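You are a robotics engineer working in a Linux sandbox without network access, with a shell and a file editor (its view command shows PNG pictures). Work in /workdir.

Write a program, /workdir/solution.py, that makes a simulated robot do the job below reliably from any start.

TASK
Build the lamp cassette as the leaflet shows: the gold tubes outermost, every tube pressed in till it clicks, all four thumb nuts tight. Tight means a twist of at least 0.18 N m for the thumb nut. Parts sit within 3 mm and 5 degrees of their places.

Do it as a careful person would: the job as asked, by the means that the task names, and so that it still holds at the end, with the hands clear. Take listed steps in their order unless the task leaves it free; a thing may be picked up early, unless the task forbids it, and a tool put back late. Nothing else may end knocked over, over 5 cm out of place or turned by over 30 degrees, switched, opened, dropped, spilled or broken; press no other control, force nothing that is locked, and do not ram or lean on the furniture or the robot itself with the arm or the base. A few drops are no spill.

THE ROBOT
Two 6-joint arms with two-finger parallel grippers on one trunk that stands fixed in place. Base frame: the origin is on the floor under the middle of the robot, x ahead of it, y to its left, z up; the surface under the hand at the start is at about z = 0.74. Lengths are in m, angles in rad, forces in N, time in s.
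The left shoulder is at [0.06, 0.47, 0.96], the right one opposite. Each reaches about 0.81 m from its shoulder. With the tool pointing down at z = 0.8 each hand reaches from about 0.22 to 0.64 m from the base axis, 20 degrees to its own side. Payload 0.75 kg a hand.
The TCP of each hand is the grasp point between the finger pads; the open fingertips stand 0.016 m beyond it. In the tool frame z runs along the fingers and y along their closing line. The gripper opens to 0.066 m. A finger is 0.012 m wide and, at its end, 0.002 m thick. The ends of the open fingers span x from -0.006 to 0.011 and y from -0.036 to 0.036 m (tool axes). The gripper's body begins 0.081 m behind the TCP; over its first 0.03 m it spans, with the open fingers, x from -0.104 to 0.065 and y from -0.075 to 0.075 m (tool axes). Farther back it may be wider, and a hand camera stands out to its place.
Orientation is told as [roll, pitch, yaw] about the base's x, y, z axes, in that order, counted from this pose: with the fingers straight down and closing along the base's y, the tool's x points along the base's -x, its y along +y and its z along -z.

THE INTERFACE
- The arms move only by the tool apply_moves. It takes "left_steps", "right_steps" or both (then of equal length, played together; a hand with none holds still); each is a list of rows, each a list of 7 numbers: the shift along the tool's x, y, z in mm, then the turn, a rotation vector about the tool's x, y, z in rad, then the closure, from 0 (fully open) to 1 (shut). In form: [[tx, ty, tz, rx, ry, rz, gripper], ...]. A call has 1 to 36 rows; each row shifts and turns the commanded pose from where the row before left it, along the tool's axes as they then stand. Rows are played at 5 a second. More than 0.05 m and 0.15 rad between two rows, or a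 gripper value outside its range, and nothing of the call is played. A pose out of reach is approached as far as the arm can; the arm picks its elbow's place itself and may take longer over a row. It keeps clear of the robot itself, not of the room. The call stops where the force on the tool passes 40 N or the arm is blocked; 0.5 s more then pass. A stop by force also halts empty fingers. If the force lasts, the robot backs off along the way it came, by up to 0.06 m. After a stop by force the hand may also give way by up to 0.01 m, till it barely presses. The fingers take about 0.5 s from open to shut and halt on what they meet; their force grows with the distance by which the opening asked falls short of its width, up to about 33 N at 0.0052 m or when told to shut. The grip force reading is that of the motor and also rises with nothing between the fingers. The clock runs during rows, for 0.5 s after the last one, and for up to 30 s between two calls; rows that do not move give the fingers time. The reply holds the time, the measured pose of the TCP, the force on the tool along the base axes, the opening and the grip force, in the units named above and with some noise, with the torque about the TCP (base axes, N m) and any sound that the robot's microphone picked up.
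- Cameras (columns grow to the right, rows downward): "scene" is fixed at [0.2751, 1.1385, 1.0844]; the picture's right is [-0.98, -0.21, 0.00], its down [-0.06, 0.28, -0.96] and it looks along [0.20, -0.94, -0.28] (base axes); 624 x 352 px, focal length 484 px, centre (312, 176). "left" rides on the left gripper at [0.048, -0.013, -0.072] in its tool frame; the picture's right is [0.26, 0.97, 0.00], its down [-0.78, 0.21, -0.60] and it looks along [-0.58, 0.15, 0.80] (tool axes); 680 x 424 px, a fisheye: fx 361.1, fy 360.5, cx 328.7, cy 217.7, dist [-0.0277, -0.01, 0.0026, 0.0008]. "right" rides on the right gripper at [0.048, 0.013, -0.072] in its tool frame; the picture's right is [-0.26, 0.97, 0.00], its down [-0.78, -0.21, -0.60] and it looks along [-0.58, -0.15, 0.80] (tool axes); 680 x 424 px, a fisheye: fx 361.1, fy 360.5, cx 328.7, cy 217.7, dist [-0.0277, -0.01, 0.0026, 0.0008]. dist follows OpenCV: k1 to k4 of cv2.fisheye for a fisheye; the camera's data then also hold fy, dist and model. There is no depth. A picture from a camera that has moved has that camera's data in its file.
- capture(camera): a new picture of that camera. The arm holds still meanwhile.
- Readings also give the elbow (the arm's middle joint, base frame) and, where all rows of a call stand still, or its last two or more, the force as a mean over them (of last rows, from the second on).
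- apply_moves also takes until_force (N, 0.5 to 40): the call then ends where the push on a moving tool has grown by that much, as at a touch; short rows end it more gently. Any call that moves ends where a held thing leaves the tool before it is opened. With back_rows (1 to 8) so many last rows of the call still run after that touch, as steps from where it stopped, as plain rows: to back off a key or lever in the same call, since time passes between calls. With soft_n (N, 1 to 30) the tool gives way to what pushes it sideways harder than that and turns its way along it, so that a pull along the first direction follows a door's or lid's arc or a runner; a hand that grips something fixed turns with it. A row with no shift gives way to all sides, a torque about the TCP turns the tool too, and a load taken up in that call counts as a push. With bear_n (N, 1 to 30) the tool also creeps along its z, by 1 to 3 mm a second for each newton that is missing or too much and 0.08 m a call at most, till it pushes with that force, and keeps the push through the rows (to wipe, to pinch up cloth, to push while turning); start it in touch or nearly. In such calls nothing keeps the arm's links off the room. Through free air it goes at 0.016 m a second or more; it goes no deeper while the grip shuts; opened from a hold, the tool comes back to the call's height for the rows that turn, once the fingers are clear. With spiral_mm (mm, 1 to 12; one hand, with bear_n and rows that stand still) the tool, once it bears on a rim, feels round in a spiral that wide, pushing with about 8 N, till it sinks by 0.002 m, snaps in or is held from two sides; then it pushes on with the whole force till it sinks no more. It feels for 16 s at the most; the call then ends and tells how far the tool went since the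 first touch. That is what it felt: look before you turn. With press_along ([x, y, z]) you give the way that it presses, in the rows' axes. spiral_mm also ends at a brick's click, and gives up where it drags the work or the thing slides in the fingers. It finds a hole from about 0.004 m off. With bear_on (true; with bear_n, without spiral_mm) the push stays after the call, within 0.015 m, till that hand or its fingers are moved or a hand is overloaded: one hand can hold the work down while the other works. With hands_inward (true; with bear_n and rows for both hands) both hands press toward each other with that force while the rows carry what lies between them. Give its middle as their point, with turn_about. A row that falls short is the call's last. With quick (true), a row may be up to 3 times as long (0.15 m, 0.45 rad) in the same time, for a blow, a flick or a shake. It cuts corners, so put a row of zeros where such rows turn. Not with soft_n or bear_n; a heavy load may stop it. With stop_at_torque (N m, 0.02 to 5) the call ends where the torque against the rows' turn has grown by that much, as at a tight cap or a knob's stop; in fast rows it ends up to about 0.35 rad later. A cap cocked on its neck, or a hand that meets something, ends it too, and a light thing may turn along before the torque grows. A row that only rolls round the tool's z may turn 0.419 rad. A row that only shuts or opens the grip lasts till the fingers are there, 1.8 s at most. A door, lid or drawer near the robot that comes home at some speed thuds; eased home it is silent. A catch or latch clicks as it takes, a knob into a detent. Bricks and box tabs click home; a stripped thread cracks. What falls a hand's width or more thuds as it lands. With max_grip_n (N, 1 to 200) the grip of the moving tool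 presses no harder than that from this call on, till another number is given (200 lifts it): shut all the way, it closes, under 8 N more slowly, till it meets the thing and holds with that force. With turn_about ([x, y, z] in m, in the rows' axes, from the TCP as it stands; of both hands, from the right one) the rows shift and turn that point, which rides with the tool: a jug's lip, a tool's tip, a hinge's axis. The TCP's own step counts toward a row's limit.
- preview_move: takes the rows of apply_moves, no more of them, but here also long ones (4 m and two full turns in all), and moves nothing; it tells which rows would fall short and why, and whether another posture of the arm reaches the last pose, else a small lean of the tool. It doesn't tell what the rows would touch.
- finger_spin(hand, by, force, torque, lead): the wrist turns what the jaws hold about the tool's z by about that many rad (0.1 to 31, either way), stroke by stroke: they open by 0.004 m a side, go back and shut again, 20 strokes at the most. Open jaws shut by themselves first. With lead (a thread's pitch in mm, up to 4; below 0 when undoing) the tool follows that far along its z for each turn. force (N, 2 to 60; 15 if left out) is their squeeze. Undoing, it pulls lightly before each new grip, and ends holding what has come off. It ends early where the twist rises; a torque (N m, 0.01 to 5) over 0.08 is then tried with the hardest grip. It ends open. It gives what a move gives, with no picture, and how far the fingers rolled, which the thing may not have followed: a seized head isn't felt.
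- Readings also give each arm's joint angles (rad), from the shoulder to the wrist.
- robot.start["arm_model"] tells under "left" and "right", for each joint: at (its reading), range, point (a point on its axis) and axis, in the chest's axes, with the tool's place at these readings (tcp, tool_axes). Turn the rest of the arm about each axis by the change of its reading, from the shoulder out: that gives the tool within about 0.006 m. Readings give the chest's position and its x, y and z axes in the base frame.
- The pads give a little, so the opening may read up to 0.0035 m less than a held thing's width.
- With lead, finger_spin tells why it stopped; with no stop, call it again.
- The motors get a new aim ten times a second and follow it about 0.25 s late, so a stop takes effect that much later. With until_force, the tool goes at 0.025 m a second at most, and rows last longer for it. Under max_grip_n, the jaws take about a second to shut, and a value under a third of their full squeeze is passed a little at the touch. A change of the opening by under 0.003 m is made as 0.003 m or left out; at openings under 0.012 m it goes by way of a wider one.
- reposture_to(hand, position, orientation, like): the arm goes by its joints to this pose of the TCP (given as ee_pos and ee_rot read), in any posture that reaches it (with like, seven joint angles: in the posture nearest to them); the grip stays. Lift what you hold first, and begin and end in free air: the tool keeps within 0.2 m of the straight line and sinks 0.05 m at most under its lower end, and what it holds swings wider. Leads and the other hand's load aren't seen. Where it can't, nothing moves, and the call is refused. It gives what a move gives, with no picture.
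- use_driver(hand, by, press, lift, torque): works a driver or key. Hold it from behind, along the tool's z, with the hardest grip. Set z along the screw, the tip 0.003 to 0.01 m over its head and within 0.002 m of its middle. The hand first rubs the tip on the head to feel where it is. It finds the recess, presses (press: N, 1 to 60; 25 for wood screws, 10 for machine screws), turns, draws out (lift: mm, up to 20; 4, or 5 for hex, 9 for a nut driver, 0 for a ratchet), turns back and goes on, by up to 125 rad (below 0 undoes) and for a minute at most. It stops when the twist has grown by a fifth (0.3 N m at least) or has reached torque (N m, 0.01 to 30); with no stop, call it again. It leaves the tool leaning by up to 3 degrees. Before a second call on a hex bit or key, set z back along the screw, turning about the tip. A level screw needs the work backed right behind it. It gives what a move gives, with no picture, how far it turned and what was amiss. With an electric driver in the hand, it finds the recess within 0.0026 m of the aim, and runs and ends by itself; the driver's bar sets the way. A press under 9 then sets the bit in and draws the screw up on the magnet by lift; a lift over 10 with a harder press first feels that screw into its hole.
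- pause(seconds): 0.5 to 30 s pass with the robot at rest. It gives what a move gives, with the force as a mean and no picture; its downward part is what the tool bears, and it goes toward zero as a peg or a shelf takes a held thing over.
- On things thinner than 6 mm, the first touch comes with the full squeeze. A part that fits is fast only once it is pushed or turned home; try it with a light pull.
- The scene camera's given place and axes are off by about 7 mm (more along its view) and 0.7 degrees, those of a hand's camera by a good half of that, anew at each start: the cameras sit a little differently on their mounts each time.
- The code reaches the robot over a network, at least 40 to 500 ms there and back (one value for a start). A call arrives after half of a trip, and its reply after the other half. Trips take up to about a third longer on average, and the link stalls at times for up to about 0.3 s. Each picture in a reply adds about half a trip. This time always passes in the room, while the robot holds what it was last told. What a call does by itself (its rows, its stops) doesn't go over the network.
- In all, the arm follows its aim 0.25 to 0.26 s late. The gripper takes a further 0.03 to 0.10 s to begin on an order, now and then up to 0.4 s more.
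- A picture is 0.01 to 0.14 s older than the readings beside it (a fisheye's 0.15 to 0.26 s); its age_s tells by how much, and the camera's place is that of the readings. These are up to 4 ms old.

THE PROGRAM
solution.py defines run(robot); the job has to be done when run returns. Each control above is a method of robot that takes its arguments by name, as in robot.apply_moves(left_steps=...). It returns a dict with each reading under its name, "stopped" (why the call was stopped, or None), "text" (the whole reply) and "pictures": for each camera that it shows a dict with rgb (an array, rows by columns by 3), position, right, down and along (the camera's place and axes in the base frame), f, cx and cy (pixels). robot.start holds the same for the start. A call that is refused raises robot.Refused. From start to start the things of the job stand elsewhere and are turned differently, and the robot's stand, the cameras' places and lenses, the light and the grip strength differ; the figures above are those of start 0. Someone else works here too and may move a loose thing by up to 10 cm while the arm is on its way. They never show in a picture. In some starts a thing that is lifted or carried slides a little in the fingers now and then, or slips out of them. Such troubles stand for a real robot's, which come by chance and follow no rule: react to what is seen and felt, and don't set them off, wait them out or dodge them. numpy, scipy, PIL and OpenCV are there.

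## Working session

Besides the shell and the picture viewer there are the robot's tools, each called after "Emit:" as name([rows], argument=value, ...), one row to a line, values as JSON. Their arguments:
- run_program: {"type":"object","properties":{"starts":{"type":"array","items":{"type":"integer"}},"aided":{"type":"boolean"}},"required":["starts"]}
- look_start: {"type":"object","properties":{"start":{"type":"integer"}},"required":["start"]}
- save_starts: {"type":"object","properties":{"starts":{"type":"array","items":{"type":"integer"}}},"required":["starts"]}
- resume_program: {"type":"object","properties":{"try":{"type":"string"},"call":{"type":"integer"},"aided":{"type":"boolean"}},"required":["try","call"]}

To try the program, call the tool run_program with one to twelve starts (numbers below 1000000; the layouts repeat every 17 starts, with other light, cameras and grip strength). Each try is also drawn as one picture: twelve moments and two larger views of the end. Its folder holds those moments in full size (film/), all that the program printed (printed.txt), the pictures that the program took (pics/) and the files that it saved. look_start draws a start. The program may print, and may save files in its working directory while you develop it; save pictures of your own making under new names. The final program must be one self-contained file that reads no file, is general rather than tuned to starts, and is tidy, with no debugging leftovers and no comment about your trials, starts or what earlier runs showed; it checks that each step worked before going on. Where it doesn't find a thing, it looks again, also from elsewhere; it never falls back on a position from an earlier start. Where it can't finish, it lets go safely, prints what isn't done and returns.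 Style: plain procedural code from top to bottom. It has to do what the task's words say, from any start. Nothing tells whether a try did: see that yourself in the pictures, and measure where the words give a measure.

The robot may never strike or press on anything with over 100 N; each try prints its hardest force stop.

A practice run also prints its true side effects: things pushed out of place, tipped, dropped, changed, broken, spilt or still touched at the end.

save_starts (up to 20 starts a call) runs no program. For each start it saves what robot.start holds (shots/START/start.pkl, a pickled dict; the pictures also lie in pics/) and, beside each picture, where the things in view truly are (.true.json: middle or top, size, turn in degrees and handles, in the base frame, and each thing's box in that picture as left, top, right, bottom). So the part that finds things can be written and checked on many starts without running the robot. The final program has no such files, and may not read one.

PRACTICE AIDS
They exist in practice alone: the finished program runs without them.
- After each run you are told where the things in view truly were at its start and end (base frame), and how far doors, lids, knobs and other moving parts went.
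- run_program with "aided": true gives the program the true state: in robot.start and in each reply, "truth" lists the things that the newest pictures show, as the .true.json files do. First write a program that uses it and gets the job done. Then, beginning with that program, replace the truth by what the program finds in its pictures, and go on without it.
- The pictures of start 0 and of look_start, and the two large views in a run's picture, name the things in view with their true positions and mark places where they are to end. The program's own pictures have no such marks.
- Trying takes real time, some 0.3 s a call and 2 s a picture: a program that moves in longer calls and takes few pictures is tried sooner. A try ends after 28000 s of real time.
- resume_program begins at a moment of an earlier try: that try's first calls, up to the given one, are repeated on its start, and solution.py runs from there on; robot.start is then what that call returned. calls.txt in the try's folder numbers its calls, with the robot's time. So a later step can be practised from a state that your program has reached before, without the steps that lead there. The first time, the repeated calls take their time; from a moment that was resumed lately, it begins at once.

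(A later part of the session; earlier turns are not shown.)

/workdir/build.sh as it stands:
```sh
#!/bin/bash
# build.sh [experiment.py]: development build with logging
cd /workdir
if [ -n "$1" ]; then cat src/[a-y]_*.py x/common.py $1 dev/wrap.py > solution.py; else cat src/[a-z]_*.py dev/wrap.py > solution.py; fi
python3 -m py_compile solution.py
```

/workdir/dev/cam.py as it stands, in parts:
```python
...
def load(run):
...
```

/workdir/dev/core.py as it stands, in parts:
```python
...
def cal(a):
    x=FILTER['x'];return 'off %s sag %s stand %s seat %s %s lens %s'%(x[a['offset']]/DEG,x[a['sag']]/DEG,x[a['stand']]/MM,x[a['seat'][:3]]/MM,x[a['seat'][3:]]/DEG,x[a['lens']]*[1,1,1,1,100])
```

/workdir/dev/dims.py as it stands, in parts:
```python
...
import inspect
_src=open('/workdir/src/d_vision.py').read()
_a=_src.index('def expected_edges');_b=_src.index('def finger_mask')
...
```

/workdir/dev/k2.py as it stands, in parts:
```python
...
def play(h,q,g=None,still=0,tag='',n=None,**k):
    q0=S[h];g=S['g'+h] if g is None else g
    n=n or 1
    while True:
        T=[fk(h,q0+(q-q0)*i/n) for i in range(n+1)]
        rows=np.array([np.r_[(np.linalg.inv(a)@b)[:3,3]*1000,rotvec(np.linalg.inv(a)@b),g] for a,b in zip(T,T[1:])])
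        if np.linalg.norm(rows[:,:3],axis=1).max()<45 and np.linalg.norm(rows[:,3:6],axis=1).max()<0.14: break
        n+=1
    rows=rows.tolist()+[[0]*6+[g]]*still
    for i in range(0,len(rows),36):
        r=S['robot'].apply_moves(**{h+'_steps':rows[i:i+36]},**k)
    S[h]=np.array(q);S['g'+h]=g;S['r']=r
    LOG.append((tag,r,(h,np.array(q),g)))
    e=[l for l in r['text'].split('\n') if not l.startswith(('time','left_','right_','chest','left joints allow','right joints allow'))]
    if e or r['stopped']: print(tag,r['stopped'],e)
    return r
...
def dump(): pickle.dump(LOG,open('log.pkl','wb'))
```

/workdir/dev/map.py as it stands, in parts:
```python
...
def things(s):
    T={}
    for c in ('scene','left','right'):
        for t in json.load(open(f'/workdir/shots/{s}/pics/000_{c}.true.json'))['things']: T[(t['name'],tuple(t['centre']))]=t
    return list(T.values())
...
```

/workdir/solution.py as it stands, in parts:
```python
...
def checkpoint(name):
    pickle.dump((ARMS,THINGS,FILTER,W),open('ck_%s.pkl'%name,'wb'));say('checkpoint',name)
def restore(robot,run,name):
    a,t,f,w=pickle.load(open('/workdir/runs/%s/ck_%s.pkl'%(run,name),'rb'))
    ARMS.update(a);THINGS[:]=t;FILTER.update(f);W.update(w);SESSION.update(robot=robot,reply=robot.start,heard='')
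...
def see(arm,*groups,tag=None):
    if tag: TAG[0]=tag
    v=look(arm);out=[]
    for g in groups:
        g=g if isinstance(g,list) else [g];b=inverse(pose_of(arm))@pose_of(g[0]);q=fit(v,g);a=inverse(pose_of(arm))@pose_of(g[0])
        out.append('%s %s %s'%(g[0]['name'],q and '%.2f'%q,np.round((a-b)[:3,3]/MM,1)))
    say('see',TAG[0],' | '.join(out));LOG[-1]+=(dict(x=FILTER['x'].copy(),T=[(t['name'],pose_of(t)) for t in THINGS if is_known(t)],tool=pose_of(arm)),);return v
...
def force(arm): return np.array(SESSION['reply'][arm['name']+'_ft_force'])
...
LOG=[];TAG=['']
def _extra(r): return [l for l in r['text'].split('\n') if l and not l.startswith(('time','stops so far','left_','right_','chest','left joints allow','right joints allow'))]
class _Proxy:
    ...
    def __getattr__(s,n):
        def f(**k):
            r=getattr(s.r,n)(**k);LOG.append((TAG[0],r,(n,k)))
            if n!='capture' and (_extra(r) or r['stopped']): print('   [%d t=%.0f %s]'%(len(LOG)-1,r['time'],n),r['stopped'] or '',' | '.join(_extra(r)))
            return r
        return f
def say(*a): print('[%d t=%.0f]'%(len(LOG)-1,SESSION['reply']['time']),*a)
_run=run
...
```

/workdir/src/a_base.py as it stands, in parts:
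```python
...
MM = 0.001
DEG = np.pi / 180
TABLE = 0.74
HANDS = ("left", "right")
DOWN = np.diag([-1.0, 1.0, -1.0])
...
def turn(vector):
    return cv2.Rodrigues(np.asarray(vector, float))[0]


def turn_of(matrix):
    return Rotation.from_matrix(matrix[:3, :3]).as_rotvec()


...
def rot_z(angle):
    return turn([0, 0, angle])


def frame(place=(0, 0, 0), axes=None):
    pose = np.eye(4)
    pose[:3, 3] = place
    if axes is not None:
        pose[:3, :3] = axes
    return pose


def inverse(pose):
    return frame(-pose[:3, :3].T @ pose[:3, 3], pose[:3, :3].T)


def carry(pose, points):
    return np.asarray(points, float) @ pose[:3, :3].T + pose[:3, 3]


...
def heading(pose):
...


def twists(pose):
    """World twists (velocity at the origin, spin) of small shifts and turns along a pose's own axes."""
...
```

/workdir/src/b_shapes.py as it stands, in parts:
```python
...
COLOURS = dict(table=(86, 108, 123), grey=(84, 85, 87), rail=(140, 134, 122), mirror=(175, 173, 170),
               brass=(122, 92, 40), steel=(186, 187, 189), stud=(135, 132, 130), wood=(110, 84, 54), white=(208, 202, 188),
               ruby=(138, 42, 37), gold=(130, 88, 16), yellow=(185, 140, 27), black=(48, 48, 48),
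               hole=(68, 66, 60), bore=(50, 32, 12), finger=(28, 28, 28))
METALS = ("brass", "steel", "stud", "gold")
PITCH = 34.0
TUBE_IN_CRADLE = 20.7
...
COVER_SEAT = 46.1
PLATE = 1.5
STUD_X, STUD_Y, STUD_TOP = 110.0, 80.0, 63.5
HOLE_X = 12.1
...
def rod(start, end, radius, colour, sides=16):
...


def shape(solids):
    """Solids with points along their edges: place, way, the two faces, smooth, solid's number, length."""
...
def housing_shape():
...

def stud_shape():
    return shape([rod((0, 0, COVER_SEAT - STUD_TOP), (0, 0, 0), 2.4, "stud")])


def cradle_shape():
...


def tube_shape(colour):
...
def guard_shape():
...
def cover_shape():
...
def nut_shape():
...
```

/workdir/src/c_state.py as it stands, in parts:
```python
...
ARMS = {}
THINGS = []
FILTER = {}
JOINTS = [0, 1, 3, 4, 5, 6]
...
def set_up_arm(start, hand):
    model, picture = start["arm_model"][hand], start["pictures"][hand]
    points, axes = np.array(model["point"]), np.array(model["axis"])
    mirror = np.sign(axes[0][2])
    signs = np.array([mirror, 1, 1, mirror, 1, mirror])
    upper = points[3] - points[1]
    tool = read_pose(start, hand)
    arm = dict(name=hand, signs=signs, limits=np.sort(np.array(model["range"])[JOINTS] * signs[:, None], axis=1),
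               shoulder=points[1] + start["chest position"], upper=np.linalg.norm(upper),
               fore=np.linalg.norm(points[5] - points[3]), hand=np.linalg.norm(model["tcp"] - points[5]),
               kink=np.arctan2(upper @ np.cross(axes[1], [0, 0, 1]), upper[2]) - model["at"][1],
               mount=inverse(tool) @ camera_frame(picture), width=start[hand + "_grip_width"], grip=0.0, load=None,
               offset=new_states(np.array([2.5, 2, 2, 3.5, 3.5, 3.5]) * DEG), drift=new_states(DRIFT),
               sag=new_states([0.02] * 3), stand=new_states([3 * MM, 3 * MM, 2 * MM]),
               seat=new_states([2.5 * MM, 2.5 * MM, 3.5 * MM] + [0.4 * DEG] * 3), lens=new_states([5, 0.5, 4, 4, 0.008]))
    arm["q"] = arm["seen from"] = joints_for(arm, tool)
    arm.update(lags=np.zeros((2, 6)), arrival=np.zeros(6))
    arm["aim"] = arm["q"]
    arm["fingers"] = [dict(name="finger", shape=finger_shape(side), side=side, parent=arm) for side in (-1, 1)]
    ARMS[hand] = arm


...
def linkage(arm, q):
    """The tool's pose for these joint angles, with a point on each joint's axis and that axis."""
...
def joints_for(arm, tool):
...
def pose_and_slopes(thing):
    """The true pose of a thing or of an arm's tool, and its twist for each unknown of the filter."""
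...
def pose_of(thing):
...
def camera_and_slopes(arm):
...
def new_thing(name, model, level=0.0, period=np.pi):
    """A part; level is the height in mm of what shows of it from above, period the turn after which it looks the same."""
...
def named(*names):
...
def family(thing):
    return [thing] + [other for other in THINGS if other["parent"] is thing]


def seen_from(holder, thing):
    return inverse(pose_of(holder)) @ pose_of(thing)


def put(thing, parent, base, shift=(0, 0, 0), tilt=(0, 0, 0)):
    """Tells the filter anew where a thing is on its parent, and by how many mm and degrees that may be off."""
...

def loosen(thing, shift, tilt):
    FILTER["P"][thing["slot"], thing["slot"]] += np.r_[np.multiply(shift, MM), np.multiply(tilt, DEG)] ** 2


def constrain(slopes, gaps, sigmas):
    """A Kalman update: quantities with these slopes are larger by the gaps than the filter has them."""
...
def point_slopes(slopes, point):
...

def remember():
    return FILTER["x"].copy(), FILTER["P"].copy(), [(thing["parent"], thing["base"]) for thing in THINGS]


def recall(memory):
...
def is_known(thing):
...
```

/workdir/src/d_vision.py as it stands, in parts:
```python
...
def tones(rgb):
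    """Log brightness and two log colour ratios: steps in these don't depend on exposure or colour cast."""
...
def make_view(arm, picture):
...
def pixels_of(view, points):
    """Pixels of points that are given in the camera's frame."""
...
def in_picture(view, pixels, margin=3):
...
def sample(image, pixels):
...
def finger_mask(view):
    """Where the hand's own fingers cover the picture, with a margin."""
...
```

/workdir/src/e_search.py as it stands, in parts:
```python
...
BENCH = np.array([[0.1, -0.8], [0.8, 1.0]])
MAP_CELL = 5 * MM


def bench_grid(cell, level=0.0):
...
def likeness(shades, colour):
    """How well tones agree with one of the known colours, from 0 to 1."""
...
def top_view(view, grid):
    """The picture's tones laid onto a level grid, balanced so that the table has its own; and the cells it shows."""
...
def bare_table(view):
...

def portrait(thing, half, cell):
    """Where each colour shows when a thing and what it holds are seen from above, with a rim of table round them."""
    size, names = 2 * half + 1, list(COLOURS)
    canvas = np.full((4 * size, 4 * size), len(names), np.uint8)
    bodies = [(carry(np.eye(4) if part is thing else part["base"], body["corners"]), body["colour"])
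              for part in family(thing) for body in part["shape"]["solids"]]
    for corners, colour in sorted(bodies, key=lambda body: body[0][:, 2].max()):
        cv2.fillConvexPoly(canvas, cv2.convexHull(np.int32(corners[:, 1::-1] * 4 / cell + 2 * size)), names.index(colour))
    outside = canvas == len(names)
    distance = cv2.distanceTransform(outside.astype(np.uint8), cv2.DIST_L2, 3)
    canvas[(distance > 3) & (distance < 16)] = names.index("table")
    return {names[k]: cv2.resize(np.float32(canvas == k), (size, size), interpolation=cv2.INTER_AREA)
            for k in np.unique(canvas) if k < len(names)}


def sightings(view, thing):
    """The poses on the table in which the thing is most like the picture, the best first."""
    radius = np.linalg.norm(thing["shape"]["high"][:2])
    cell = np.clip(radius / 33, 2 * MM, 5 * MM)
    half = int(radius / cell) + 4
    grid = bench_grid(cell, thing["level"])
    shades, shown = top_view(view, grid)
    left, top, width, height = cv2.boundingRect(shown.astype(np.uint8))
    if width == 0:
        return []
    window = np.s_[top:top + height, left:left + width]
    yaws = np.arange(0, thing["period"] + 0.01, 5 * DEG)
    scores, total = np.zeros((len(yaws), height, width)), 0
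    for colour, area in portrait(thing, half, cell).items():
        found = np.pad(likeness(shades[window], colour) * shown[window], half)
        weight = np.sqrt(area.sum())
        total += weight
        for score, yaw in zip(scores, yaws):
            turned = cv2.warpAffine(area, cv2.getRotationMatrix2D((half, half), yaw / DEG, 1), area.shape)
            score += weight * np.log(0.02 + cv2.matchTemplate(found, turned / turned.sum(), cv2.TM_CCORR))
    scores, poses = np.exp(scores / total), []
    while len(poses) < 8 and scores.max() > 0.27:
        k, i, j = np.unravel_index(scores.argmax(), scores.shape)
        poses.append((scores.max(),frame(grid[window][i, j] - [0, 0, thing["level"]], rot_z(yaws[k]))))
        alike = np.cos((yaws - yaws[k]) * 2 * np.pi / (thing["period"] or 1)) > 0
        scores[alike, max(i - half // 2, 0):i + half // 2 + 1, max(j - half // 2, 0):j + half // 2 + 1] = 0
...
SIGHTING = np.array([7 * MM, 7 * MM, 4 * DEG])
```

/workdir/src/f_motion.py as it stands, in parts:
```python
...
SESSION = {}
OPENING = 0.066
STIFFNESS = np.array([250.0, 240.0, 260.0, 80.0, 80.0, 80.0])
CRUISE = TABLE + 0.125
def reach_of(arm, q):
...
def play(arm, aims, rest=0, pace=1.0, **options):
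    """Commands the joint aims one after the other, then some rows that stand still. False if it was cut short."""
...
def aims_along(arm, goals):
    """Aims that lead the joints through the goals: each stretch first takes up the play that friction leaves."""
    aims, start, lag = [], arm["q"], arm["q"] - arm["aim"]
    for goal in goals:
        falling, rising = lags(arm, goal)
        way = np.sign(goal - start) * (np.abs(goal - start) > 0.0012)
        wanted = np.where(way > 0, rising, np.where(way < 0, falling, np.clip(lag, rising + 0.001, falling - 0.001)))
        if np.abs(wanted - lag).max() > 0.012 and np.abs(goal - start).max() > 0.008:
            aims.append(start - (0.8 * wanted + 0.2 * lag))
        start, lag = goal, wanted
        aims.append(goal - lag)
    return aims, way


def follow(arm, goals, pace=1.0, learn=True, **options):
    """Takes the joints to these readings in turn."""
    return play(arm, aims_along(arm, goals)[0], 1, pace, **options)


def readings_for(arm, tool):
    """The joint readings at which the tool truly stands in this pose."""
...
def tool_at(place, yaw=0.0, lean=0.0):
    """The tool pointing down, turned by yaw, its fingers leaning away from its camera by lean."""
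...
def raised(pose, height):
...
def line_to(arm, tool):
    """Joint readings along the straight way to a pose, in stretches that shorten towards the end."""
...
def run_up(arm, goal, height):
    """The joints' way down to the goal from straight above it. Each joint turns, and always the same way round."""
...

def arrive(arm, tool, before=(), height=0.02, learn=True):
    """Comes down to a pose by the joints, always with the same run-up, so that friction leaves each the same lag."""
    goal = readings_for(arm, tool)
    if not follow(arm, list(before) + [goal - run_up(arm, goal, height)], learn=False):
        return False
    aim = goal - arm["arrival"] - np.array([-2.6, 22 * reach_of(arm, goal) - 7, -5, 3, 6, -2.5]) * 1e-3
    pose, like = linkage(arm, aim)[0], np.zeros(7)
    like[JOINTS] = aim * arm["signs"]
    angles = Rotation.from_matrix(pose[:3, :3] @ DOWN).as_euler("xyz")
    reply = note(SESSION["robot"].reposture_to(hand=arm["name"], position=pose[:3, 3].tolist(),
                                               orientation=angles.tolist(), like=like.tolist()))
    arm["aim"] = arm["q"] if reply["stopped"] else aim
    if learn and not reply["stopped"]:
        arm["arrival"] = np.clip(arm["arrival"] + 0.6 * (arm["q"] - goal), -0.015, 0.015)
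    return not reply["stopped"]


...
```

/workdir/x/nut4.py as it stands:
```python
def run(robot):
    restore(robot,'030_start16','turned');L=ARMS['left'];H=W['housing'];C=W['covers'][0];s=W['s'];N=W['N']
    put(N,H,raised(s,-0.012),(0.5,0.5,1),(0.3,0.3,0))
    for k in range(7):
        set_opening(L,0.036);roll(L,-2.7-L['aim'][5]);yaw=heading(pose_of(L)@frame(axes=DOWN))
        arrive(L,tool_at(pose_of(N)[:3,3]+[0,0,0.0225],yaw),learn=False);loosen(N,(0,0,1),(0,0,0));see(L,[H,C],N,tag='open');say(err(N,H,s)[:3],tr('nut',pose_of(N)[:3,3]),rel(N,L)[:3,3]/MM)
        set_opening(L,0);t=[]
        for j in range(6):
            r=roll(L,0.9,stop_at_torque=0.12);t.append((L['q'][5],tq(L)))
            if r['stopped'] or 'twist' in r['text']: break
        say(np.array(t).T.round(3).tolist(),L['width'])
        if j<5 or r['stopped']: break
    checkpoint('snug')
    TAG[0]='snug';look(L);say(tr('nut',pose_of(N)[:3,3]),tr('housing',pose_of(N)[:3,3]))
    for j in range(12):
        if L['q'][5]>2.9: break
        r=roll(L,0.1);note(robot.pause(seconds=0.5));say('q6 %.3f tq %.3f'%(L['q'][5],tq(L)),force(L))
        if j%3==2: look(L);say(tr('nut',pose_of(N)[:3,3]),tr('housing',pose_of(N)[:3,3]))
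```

View /workdir/v/map.png

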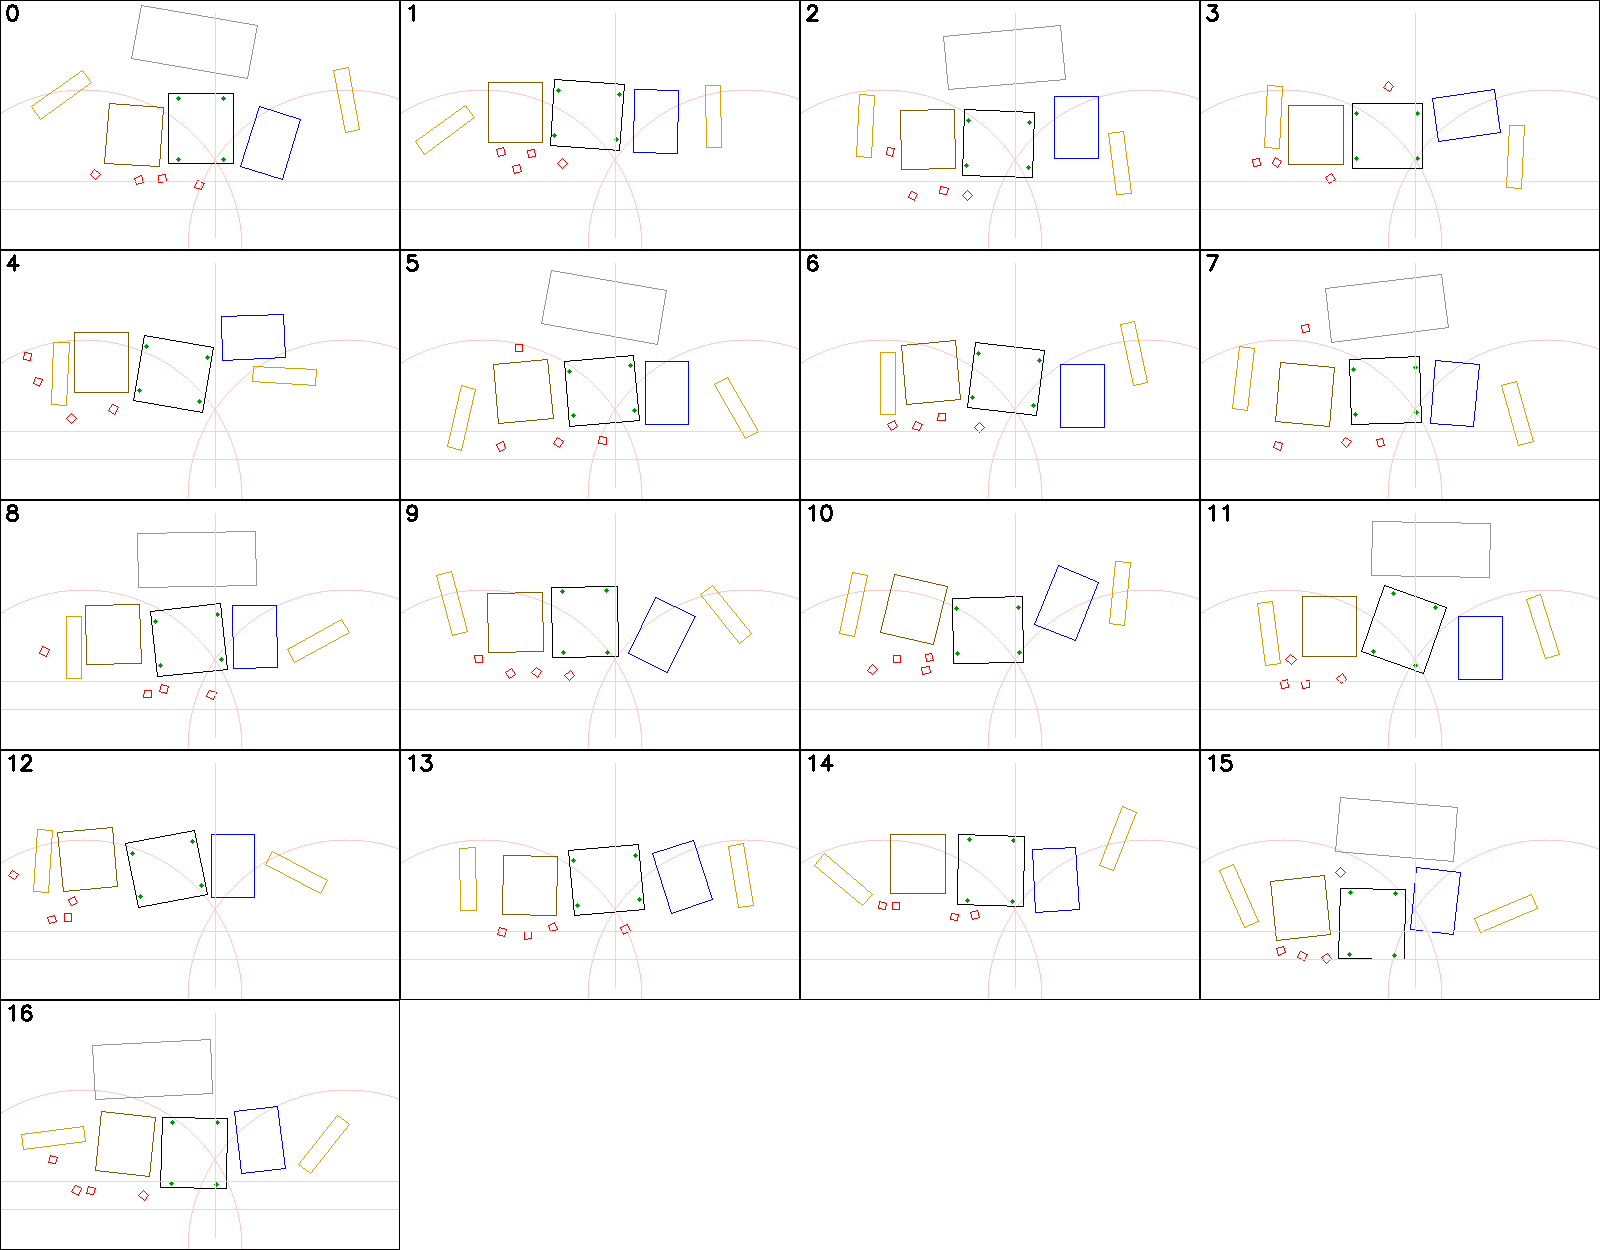

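```bash
cd /workdir; cp -r src /tmp/src_before; python3 - <<'EOF'
import re
def sub(f,a,b,n=1):
    s=open(f).read();assert a in s,(f,a);open(f,'w').write(s.replace(a,b,n))
# shapes
sub('src/b_shapes.py','''def stud_shape():
    return shape([rod((0, 0, COVER_SEAT - STUD_TOP), (0, 0, 0), 2.4, "stud")])''','''def studs_shape():
    """The two studs of one end, in the frame of the cover that goes onto them."""
    return shape([rod((HOLE_X, a * STUD_Y, 0), (HOLE_X, a * STUD_Y, STUD_HEIGHT), 2.4, "stud") for a in (-1, 1)])''')
sub('src/b_shapes.py','STUD_X, STUD_Y, STUD_TOP = 110.0, 80.0, 63.5','STUD_X, STUD_Y, STUD_HEIGHT = 110.0, 80.0, 17.4')
sub('src/b_shapes.py','ruby=(138, 42, 37), gold=(130, 88, 16),','ruby=(138, 42, 37), gold=(130, 88, 16), tube=(135, 65, 27),')
sub('src/b_shapes.py','METALS = ("brass", "steel", "stud", "gold")','METALS = ("brass", "steel", "stud", "gold", "tube")')
# state
sub('src/c_state.py','''def loosen(thing, shift, tilt):
    FILTER["P"][thing["slot"], thing["slot"]] += np.r_[np.multiply(shift, MM), np.multiply(tilt, DEG)] ** 2
''','''def loosen(thing, shift, tilt, about=None):
    """A thing may have moved by so many mm and degrees, along its own axes or those of a given pose."""
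    effect = np.diag(np.r_[np.multiply(shift, MM), np.multiply(tilt, DEG)])
    if about is not None:
        effect = np.linalg.solve(twists(pose_of(thing)), twists(about) @ effect)
    FILTER["P"][np.ix_(thing["slot"], thing["slot"])] += effect @ effect.T
''')
sub('src/c_state.py','''    return [thing] + [other for other in THINGS if other["parent"] is thing]
''','''    return [thing] + [part for child in THINGS if child["parent"] is thing for part in family(child)]


def root_of(thing):
    return thing if thing["parent"] is None else root_of(thing["parent"])
''')
sub('src/c_state.py','''def seen_from(''','''def the(name):
    return named(name)[0]


def seen_from(''')
sub('src/c_state.py','''def remember():''','''def forget(thing):
    put(thing, None, None)


def remember():''')
s=open('src/d_vision.py').read()
s=re.sub(r'    view\["last"\].*\n','',s);open('src/d_vision.py','w').write(s)
# search
s=open('src/e_search.py').read()
s=s[:s.index('def portrait(')]+'''def portrait(thing, half, cell):
    """Where each colour shows when a thing and what it holds are seen from above, with a rim of table round them."""
    size, names = 2 * half + 1, list(COLOURS)
    canvas = np.full((4 * size, 4 * size), len(names), np.uint8)
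    bodies = [(carry(place_on(thing, part), body["corners"]), body["colour"])
              for part in family(thing) for body in part["shape"]["solids"]]
    for corners, colour in sorted(bodies, key=lambda body: body[0][:, 2].max()):
        cv2.fillConvexPoly(canvas, cv2.convexHull(np.int32(corners[:, 1::-1] * 4 / cell + 2 * size)), names.index(colour))
    outside = canvas == len(names)
    distance = cv2.distanceTransform(outside.astype(np.uint8), cv2.DIST_L2, 3)
    canvas[(distance > 3) & (distance < 16)] = names.index("table")
    return {names[k]: cv2.resize(np.float32(canvas == k), (size, size), interpolation=cv2.INTER_AREA)
            for k in np.unique(canvas) if k < len(names)}


def place_on(thing, part):
    return np.eye(4) if part is thing else place_on(thing, part["parent"]) @ part["base"]


def lying(thing, place, yaw):
    return frame([place[0], place[1], TABLE - thing["shape"]["low"][2]], rot_z(yaw))


def sightings(view, thing):
    """The poses on the table in which the thing is most like the picture, the best first."""
    radius = np.linalg.norm(thing["shape"]["high"][:2])
    cell = np.clip(radius / 33, 2 * MM, 5 * MM)
    half = int(radius / cell) + 4
    grid = bench_grid(cell, thing["level"])
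    shades, shown = top_view(view, grid)
    left, top, width, height = cv2.boundingRect(shown.astype(np.uint8))
    if width == 0:
        return []
    window = np.s_[top:top + height, left:left + width]
    yaws = np.arange(0, np.pi if thing["period"] else 0.01, 5 * DEG)
    scores, total = np.zeros((len(yaws), height, width)), 0
    for colour, area in portrait(thing, half, cell).items():
        found = np.pad(likeness(shades[window], colour) * shown[window], half)
        weight = np.sqrt(area.sum())
        total += weight
        for score, yaw in zip(scores, yaws):
            turned = cv2.warpAffine(area, cv2.getRotationMatrix2D((half, half), yaw / DEG, 1), area.shape)
            score += weight * np.log(0.02 + cv2.matchTemplate(found, turned / turned.sum(), cv2.TM_CCORR))
    scores, poses = np.exp(scores / total), []
    while len(poses) < 8 and scores.max() > 0.27:
        k, i, j = np.unravel_index(scores.argmax(), scores.shape)
        poses += [lying(thing, grid[window][i, j], yaws[k] + flip) for flip in np.arange(0, thing["period"] + 0.01, np.pi)[:-1]
                  ] or [lying(thing, grid[window][i, j], 0)]
        alike = np.cos(2 * (yaws - yaws[k])) > 0
        scores[alike, max(i - half // 2, 0):i + half // 2 + 1, max(j - half // 2, 0):j + half // 2 + 1] = 0
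    return poses


def share_shown(view, thing, pose):
    points = carry(inverse(camera_and_slopes(view["arm"])[0]) @ pose, thing["shape"]["point"][::3])
    pixels = pixels_of(view, points)
    return (in_picture(view, pixels) & (sample(finger_mask(view), pixels[None])[0] == 0)).mean()


def adopt(view, thing, pose):
    """Takes a sighting in: as news about the arm where the filter's doubts explain it, else as a new place."""
    for anew in (not is_known(thing) or thing["parent"] is not None, True):
        if anew:
            put(thing, None, pose, (150, 150, 0.2), (0.05, 0.05, 40 if thing["period"] else 0))
        known, slopes = pose_and_slopes(thing)
        slopes = slopes - camera_and_slopes(view["arm"])[1]
        slopes = np.vstack([point_slopes(slopes, known[:3, 3])[:2], slopes[5]])
        period = thing["period"] or 1e-9
        gaps = np.r_[(pose - known)[:2, 3], (heading(pose) - heading(known) + period / 2) % period - period / 2]
        spread = slopes @ FILTER["P"] @ slopes.T
        if spread[0, 0] + spread[1, 1] > (10 * MM) ** 2 and gaps @ np.linalg.solve(spread + np.diag(SIGHTING ** 2), gaps) < 12:
            return constrain(slopes, gaps, SIGHTING)
        pose = frame(pose[:3, 3], rot_z(heading(known) + gaps[2]))


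def refit(view, things, least=0.5):
    """Fits things to a picture, and takes that back if too few of their edges are there."""
    memory = remember()
    if (fit(view, things) or 0) >= least:
        return True
    recall(memory)
    return False


def is_vacant(thing, pose):
    """No other thing is known to lie there."""
    for other in THINGS:
        if other is not thing and is_known(other) and other["parent"] is None:
            place = carry(inverse(pose_of(other)), pose[:3, 3])[:2]
            if other["name"] == thing["name"] and (np.abs(place) < other["shape"]["high"][:2] + 10 * MM).all():
                return False
    return True


def locate(view, thing):
    """Finds a thing with what it holds in a picture: where it was last seen, or wherever it shows on the table."""
    memory, found = remember(), []
    if is_known(thing):
        found.append((fit(view, family(thing)) or 0, remember()))
        if found[0][0] > 0.8:
            return True
        recall(memory)
    for pose in sightings(view, thing):
        if share_shown(view, thing, pose) > 0.75 and is_vacant(thing, pose):
            adopt(view, thing, pose)
            found.append(((fit(view, family(thing)) or 0) - 0.05, remember()))
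            recall(memory)
    quality, best = max(found, key=lambda entry: entry[0], default=(0, None))
    if quality > 0.6:
        recall(best)
    return quality > 0.6


def colour_of(view, tube):
    """The colour that shows where a tube's glass should be."""
    points = carry(pose_of(tube), np.outer(np.linspace(-65, 65, 40), [MM, 0, 0]))
    pixels = pixels_of(view, carry(inverse(camera_and_slopes(view["arm"])[0]), points))
    shown = in_picture(view, pixels) & (sample(finger_mask(view), pixels[None])[0] == 0)
    if shown.sum() < 8:
        return None
    shade = np.median(tones(sample(view["rgb"], pixels[None, shown])[0]), axis=0)
    return min(("ruby", "gold", "wood", "table", "mirror"), key=lambda name: np.linalg.norm((shade - tones(COLOURS[name]))[1:]))


'''
s=s.replace('MAP_CELL = 5 * MM\n','MAP_CELL = 5 * MM\nSIGHTING = np.array([7 * MM, 7 * MM, 4 * DEG])\n')
open('src/e_search.py','w').write(s)
# motion
s=open('src/f_motion.py').read()
s=s.replace('def follow(arm, goals, pace=1.0, learn=True, **options):','def follow(arm, goals, pace=1.0, **options):')
s=s.replace('aims_along(arm, goals)[0], 1, pace','aims_along(arm, goals), 1, pace').replace('    return aims, way\n','    return aims\n')
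s=s[:s.index('def arrive(')]+'''def swing(arm, aim):
    """Takes the joints' aims to these angles, more finely than rows can."""
    pose, like = linkage(arm, aim)[0], np.zeros(7)
    like[JOINTS] = aim * arm["signs"]
    angles = Rotation.from_matrix(pose[:3, :3] @ DOWN).as_euler("xyz")
    try:
        reply = note(SESSION["robot"].reposture_to(hand=arm["name"], position=pose[:3, 3].tolist(),
                                                   orientation=angles.tolist(), like=like.tolist()))
    except SESSION["robot"].Refused:
        return play(arm, [aim], 1, 0.3)
    arm["aim"] = arm["q"] if reply["stopped"] else aim
    return not reply["stopped"]


def arrive(arm, tool, before=(), height=0.02):
    """Comes down to a pose by the joints, always with the same run-up, so that friction leaves each the same lag."""
    goal = readings_for(arm, tool)
    lag = arm["arrival"] + np.array([-2.6, 22 * reach_of(arm, goal) - 7, -5, 3, 6, -2.5]) * 1e-3
    if not (follow(arm, list(before) + [goal - run_up(arm, goal, height)]) and swing(arm, goal - lag)):
        return False
    if np.abs(arm["q"] - goal).max() < 0.012:
        arm["arrival"] = np.clip(arm["arrival"] + 0.6 * (arm["q"] - goal), -0.015, 0.015)
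    return True


def miss(arm, tool):
    """How far the tool is from a pose: sideways, with some weight for height and turn."""
    here = pose_of(arm)
    return np.linalg.norm(np.r_[(here - tool)[:3, 3] * [1, 1, 0.4], 0.04 * turn_of(inverse(tool) @ here)])


def settle(arm, tool, within=0.7 * MM):
    for _ in range(4):
        if miss(arm, tool) < within:
            break
        if not arrive(arm, tool):
            return False
    return True


def way_across(arm, start, end):
    """Joint readings between two postures: the hand turns about the vertical, and draws in towards the robot for it."""
    (first, near, _), (last, far, _) = linkage(arm, start), linkage(arm, end)
    spin = (end - start) @ [1, 0, 0, 0, 0, -1]
    rest = turn_of((rot_z(spin) @ first[:3, :3]).T @ last[:3, :3])
    length = np.linalg.norm(far[3] - near[3]) + 0.2 * abs(spin)
    bow = np.clip(min(near[3, 0], far[3, 0]) - 0.32, 0, 0.2 * length)
    goals = []
    for share in np.linspace(0, 1, 2 + int(length / 0.08))[1:-1]:
        axes = rot_z(share * spin) @ first[:3, :3] @ turn(share * rest)
        wrist = near[3] + share * (far[3] - near[3]) - [bow * np.sin(np.pi * share), 0, 0]
        goals.append(joints_for(arm, frame(wrist + arm["hand"] * axes[:, 2], axes)))
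    return goals + [end]


def way_to(arm, tool):
    """Joint readings that lead up to a safe height and across to above a pose."""
    here = pose_of(arm)
    goals = line_to(arm, raised(here, CRUISE - here[2, 3]))[1:] if here[2, 3] < CRUISE - 0.02 else []
    return goals + way_across(arm, ([arm["q"]] + goals)[-1], readings_for(arm, raised(tool, max(CRUISE - tool[2, 3], 0))))


def travel(arm, tool):
    return arrive(arm, tool, way_to(arm, raised(tool, 0.02)))


def sink(arm, depth, give=2.5 * MM):
    """Goes on straight down from an arrival in small steps, till the tool stays behind by as much as give."""
    command, top, done = linkage(arm, arm["aim"])[0], pose_of(arm)[2, 3], 0
    while done < depth + give:
        done += 1.5 * MM if done < 4 * MM else 2.5 * MM
        if not swing(arm, joints_for(arm, raised(command, -done))) or pose_of(arm)[2, 3] - (top - done) > give:
            break


def bearing_aim(arm, force):
    """The change of the aims that makes the tool push with this force."""
    tool, points, axes = linkage(arm, arm["q"])
    return np.cross(axes, tool[:3, 3] - points) @ force / STIFFNESS


def closure(width):
    return float(np.clip(1 - width / OPENING, 0, 1))


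def set_opening(arm, width, **options):
    arm["grip"] = closure(width)
    return play(arm, [], 1, **options)


def look(arm):
    note(SESSION["robot"].pause(seconds=0.5))
    return make_view(arm, SESSION["robot"].capture(camera=arm["name"])["pictures"][arm["name"]])


'''
open('src/f_motion.py','w').write(s)
EOF
cat > src/g_survey.py <<'EOF'
# ---------------------------------------------------------------- looking round

BEARINGS = np.array([25, 5, -15, -33, -50, -66]) * DEG
ROUNDS = ((0.24, 0.34), (0.36, 0.30), (0.45, 0.2), (0.2, 0.24))


def side_of(arm):
    return np.sign(arm["shoulder"][1])


def other_arm(arm):
    return ARMS[HANDS[arm["name"] == "left"]]


def outlook(arm, bearing, radius, height):
    """A pose for looking at the bench; the bearing from the shoulder counts outwards."""
    yaw = bearing * side_of(arm)
    place = arm["shoulder"][:2] + radius * np.array([np.cos(yaw), np.sin(yaw)])
    return tool_at([*place, TABLE + height], yaw, -10 * DEG)


def park(arm):
    tool = outlook(arm, 0, 0.24, 0.28)
    for _ in range(3):
        if np.linalg.norm((pose_of(arm) - tool)[:3, 3]) > 0.05:
            follow(arm, way_to(arm, tool))


def look_out(arm, tool):
    """Takes a picture from this pose and finds in it whatever lies on the table."""
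    park(other_arm(arm))
    arm["grip"] = 0.0
    follow(arm, way_to(arm, tool))
    view = look(arm)
    for thing in named("housing", "cradle", "guard", "cover", "nut", "ruby", "gold"):
        if thing["parent"] is None and is_known(thing) and share_shown(view, thing, pose_of(thing)) > 0.5:
            locate(view, thing)
    absent = set()
    for thing in named("housing", "cradle", "guard", "cover", "nut", "ruby", "gold"):
        if thing["base"] is None and thing["name"] not in absent and not locate(view, thing):
            absent.add(thing["name"])
    return view


def survey():
    """Finds the parts, and maps where the table is bare."""
    views = []
    for radius, height in ROUNDS:
        views += [look_out(ARMS[hand], outlook(ARMS[hand], bearing, radius, height)) for hand in HANDS for bearing in BEARINGS]
        if all(is_known(thing) for thing in THINGS):
            break
    SESSION["bare"] = False
    for view in views:
        view["arm"]["q"] = view["q"]
        SESSION["bare"] |= bare_table(view)
    note(SESSION["reply"])


EOF
cat > src/y_parts.py <<'EOF'
# ---------------------------------------------------------------- the job

def slot(number, height):
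    return frame(np.array([0, (number - 2.5) * PITCH, height]) * MM)


def set_up(robot):
    SESSION.update(robot=robot, reply=robot.start, heard="")
    FILTER.update(x=np.zeros(0), P=np.zeros((0, 0)))
    THINGS.clear()
    for hand in HANDS:
        set_up_arm(robot.start, hand)
        refit(make_view(ARMS[hand], robot.start["pictures"][hand]), ARMS[hand]["fingers"])
    housing, cradle = new_thing("housing", housing_shape(), 24), new_thing("cradle", cradle_shape(), 16)
    new_thing("guard", guard_shape(), 4)
    for yaw in (0, np.pi):
        new_thing("cover", cover_shape(), 3, 2 * np.pi)
        seat = frame(axes=rot_z(yaw)) @ frame(np.array([STUD_X - HOLE_X, 0, COVER_SEAT]) * MM)
        put(new_thing("studs", studs_shape()), housing, seat)
    for _ in range(4):
        new_thing("nut", nut_shape(), 13, 0)
    for number in range(6):
        put(new_thing("tube", tube_shape("tube"), 8), cradle, slot(number, TUBE_IN_CRADLE), (1, 0.3, 0.2), (0, 0.1, 0.2))


EOF
cat > x/common.py <<'EOF'
EOF
cat > dev/wrap.py <<'EOF'
import pickle as _pk,traceback as _tb,time as _tm,os as _os
np.set_printoptions(precision=2,suppress=True,linewidth=200)
LOG=[];FITS=[]
def _extra(r): return [l for l in r['text'].split('\n') if l and not l.startswith(('time','stops so far','left_','right_','chest','left joints allow','right joints allow'))]
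class _Proxy:
    def __init__(s,robot): s.r=robot;s.start=robot.start;s.Refused=robot.Refused;LOG.append(('start',robot.start,None))
    def __getattr__(s,n):
        def f(**k):
            try: r=getattr(s.r,n)(**k)
            except s.Refused as e:
                LOG.append(('refused',{'refused':str(e)},(n,k)));print('   [%d %s] REFUSED'%(len(LOG)-1,n),str(e)[:300]);raise
            LOG.append(('',r,(n,k)))
            if n not in('capture','preview_move') and (_extra(r) or r['stopped']): print('   [%d t=%.0f %s]'%(len(LOG)-1,r['time'],n),(' | '.join(_extra(r)) or r['stopped'])[:260])
            return r
        return f
def say(*a): print('[%d t=%.0f]'%(len(LOG)-1,SESSION['reply']['time']),*a)
def six(p): return np.r_[p[:3,3]/MM,turn_of(p)/DEG]
def cal(a):
    x=FILTER['x'];return 'off %s sag %s stand %s seat %s %s lens %s'%(x[a['offset']]/DEG,x[a['sag']]/DEG,x[a['stand']]/MM,x[a['seat'][:3]]/MM,x[a['seat'][3:]]/DEG,x[a['lens']]*[1,1,1,1,100])
def tag(t): return t['name']+(str([id(o) for o in THINGS].index(id(t))) if 'slot' in t else '')
def true_of(th):
    key={'tube':'tube','studs':'housing'}.get(th['name'],th['name']);p=pose_of(th)[:3,3]
    for e in LOG[::-1]:
        T=[t for t in e[1].get('truth') or [] if key in t['name']]
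        if 'pictures' in e[1] and e[1]['pictures']:
            if not T: return None
            t=min(T,key=lambda t:np.linalg.norm(np.array(t['centre'])-p));return t['centre'],t['yaw'],t['tilt']
def snapshot():
    return dict(x=FILTER['x'].copy(),T=[(t['name'],pose_of(t) if is_known(t) else None) for t in THINGS],width={h:a['width'] for h,a in ARMS.items()})
SNAP={}
_fit=fit
def fit(view,things,*a,**k):
    b=inverse(pose_of(view['arm']))@pose_of(things[0]);q=_fit(view,things,*a,**k);c=inverse(pose_of(view['arm']))@pose_of(things[0])
    FITS.append('%s %s %s'%(tag(things[0]),q and '%.2f'%q,np.round((c-b)[:3,3]/MM,1)));return q
def flush():
    if FITS:
        i=max(k for k,e in enumerate(LOG) if e[1].get('pictures'));print('   <%d>'%i,' | '.join(FITS));FITS.clear();SNAP[i]=snapshot()
_note=note
def note(reply):
    flush();return _note(reply)
def checkpoint(name):
    _pk.dump((ARMS,THINGS,FILTER,{k:v for k,v in SESSION.items() if k not in('robot','reply')}),open('ck_%s.pkl'%name,'wb'));say('checkpoint',name)
def restore(robot,run,name):
    a,t,f,w=_pk.load(open('/workdir/runs/%s/ck_%s.pkl'%(run,name),'rb'))
    ARMS.update(a);THINGS[:]=t;FILTER.update(f);SESSION.update(w);SESSION.update(robot=robot,reply=robot.start,heard='')
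if _os.path.exists('/workdir/dev/trace.py'): exec(open('/workdir/dev/trace.py').read())
_run=run
def run(robot):
    t0=_tm.time()
    try: _run(_Proxy(robot))
    except Exception: print(_tb.format_exc())
    flush();_pk.dump(LOG,open('log.pkl','wb'));_pk.dump((SNAP,ARMS,THINGS),open('snap.pkl','wb'))
    print('calls %d pictures %d real %.0f cpu %.0f'%(len(LOG),sum(bool(e[1].get('pictures')) for e in LOG),_tm.time()-t0,_tm.process_time()))
EOF
cat > x/sv.py <<'EOF'
def run(robot):
    set_up(robot);survey();flush()
    print('hand',ARMS['left']['hand'],ARMS['left']['upper'],ARMS['left']['fore'],ARMS['left']['limits'].T)
    T={}
    for e in LOG:
        for t in e[1].get('truth') or []: T[(t['name'],tuple(t['centre']))]=t
    for th in THINGS:
        if th['parent'] is None:
            if not is_known(th): print(tag(th),'UNKNOWN');continue
            p=pose_of(th);t=min((t for t in T.values() if th['name'] in t['name']),key=lambda t:np.linalg.norm(np.array(t['centre'][:2])-p[:2,3]))
            per=th['period']/DEG or 1e-9;print(tag(th),(p[:2,3]-t['centre'][:2])/MM,'%.1f'%((heading(p)/DEG-t['yaw']+per/2)%per-per/2),end='; ')
    cv2.imwrite('bare.png',np.uint8(SESSION['bare'][::-1,::-1])*255);checkpoint('survey')
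    L=ARMS['left'];park(ARMS['right'])
    if abs(robot.start['left_ee_pos'][0]-0.4485)<0.002:
      for y in (0,0.1,0.2,0.3):
        for yaw in (0,-90,90,-150):
            follow(L,way_to(L,tool_at([0.32,y,0.83+0.04],yaw*DEG)));cmd=linkage(L,L['aim'])[0]
            d=cmd[:3,:3].T@[-10,0,0];r=robot.preview_move(left_steps=[list(cmd[:3,:3].T@[0,0,-40])+[0,0,0,0]]+[list(d)+[0,0,0,0]]*20)
            print(y,yaw,cmd[:3,3],r['text'][:330].replace('\n',' '))
EOF
./build.sh x/sv.py
```

```text
(no output)
```

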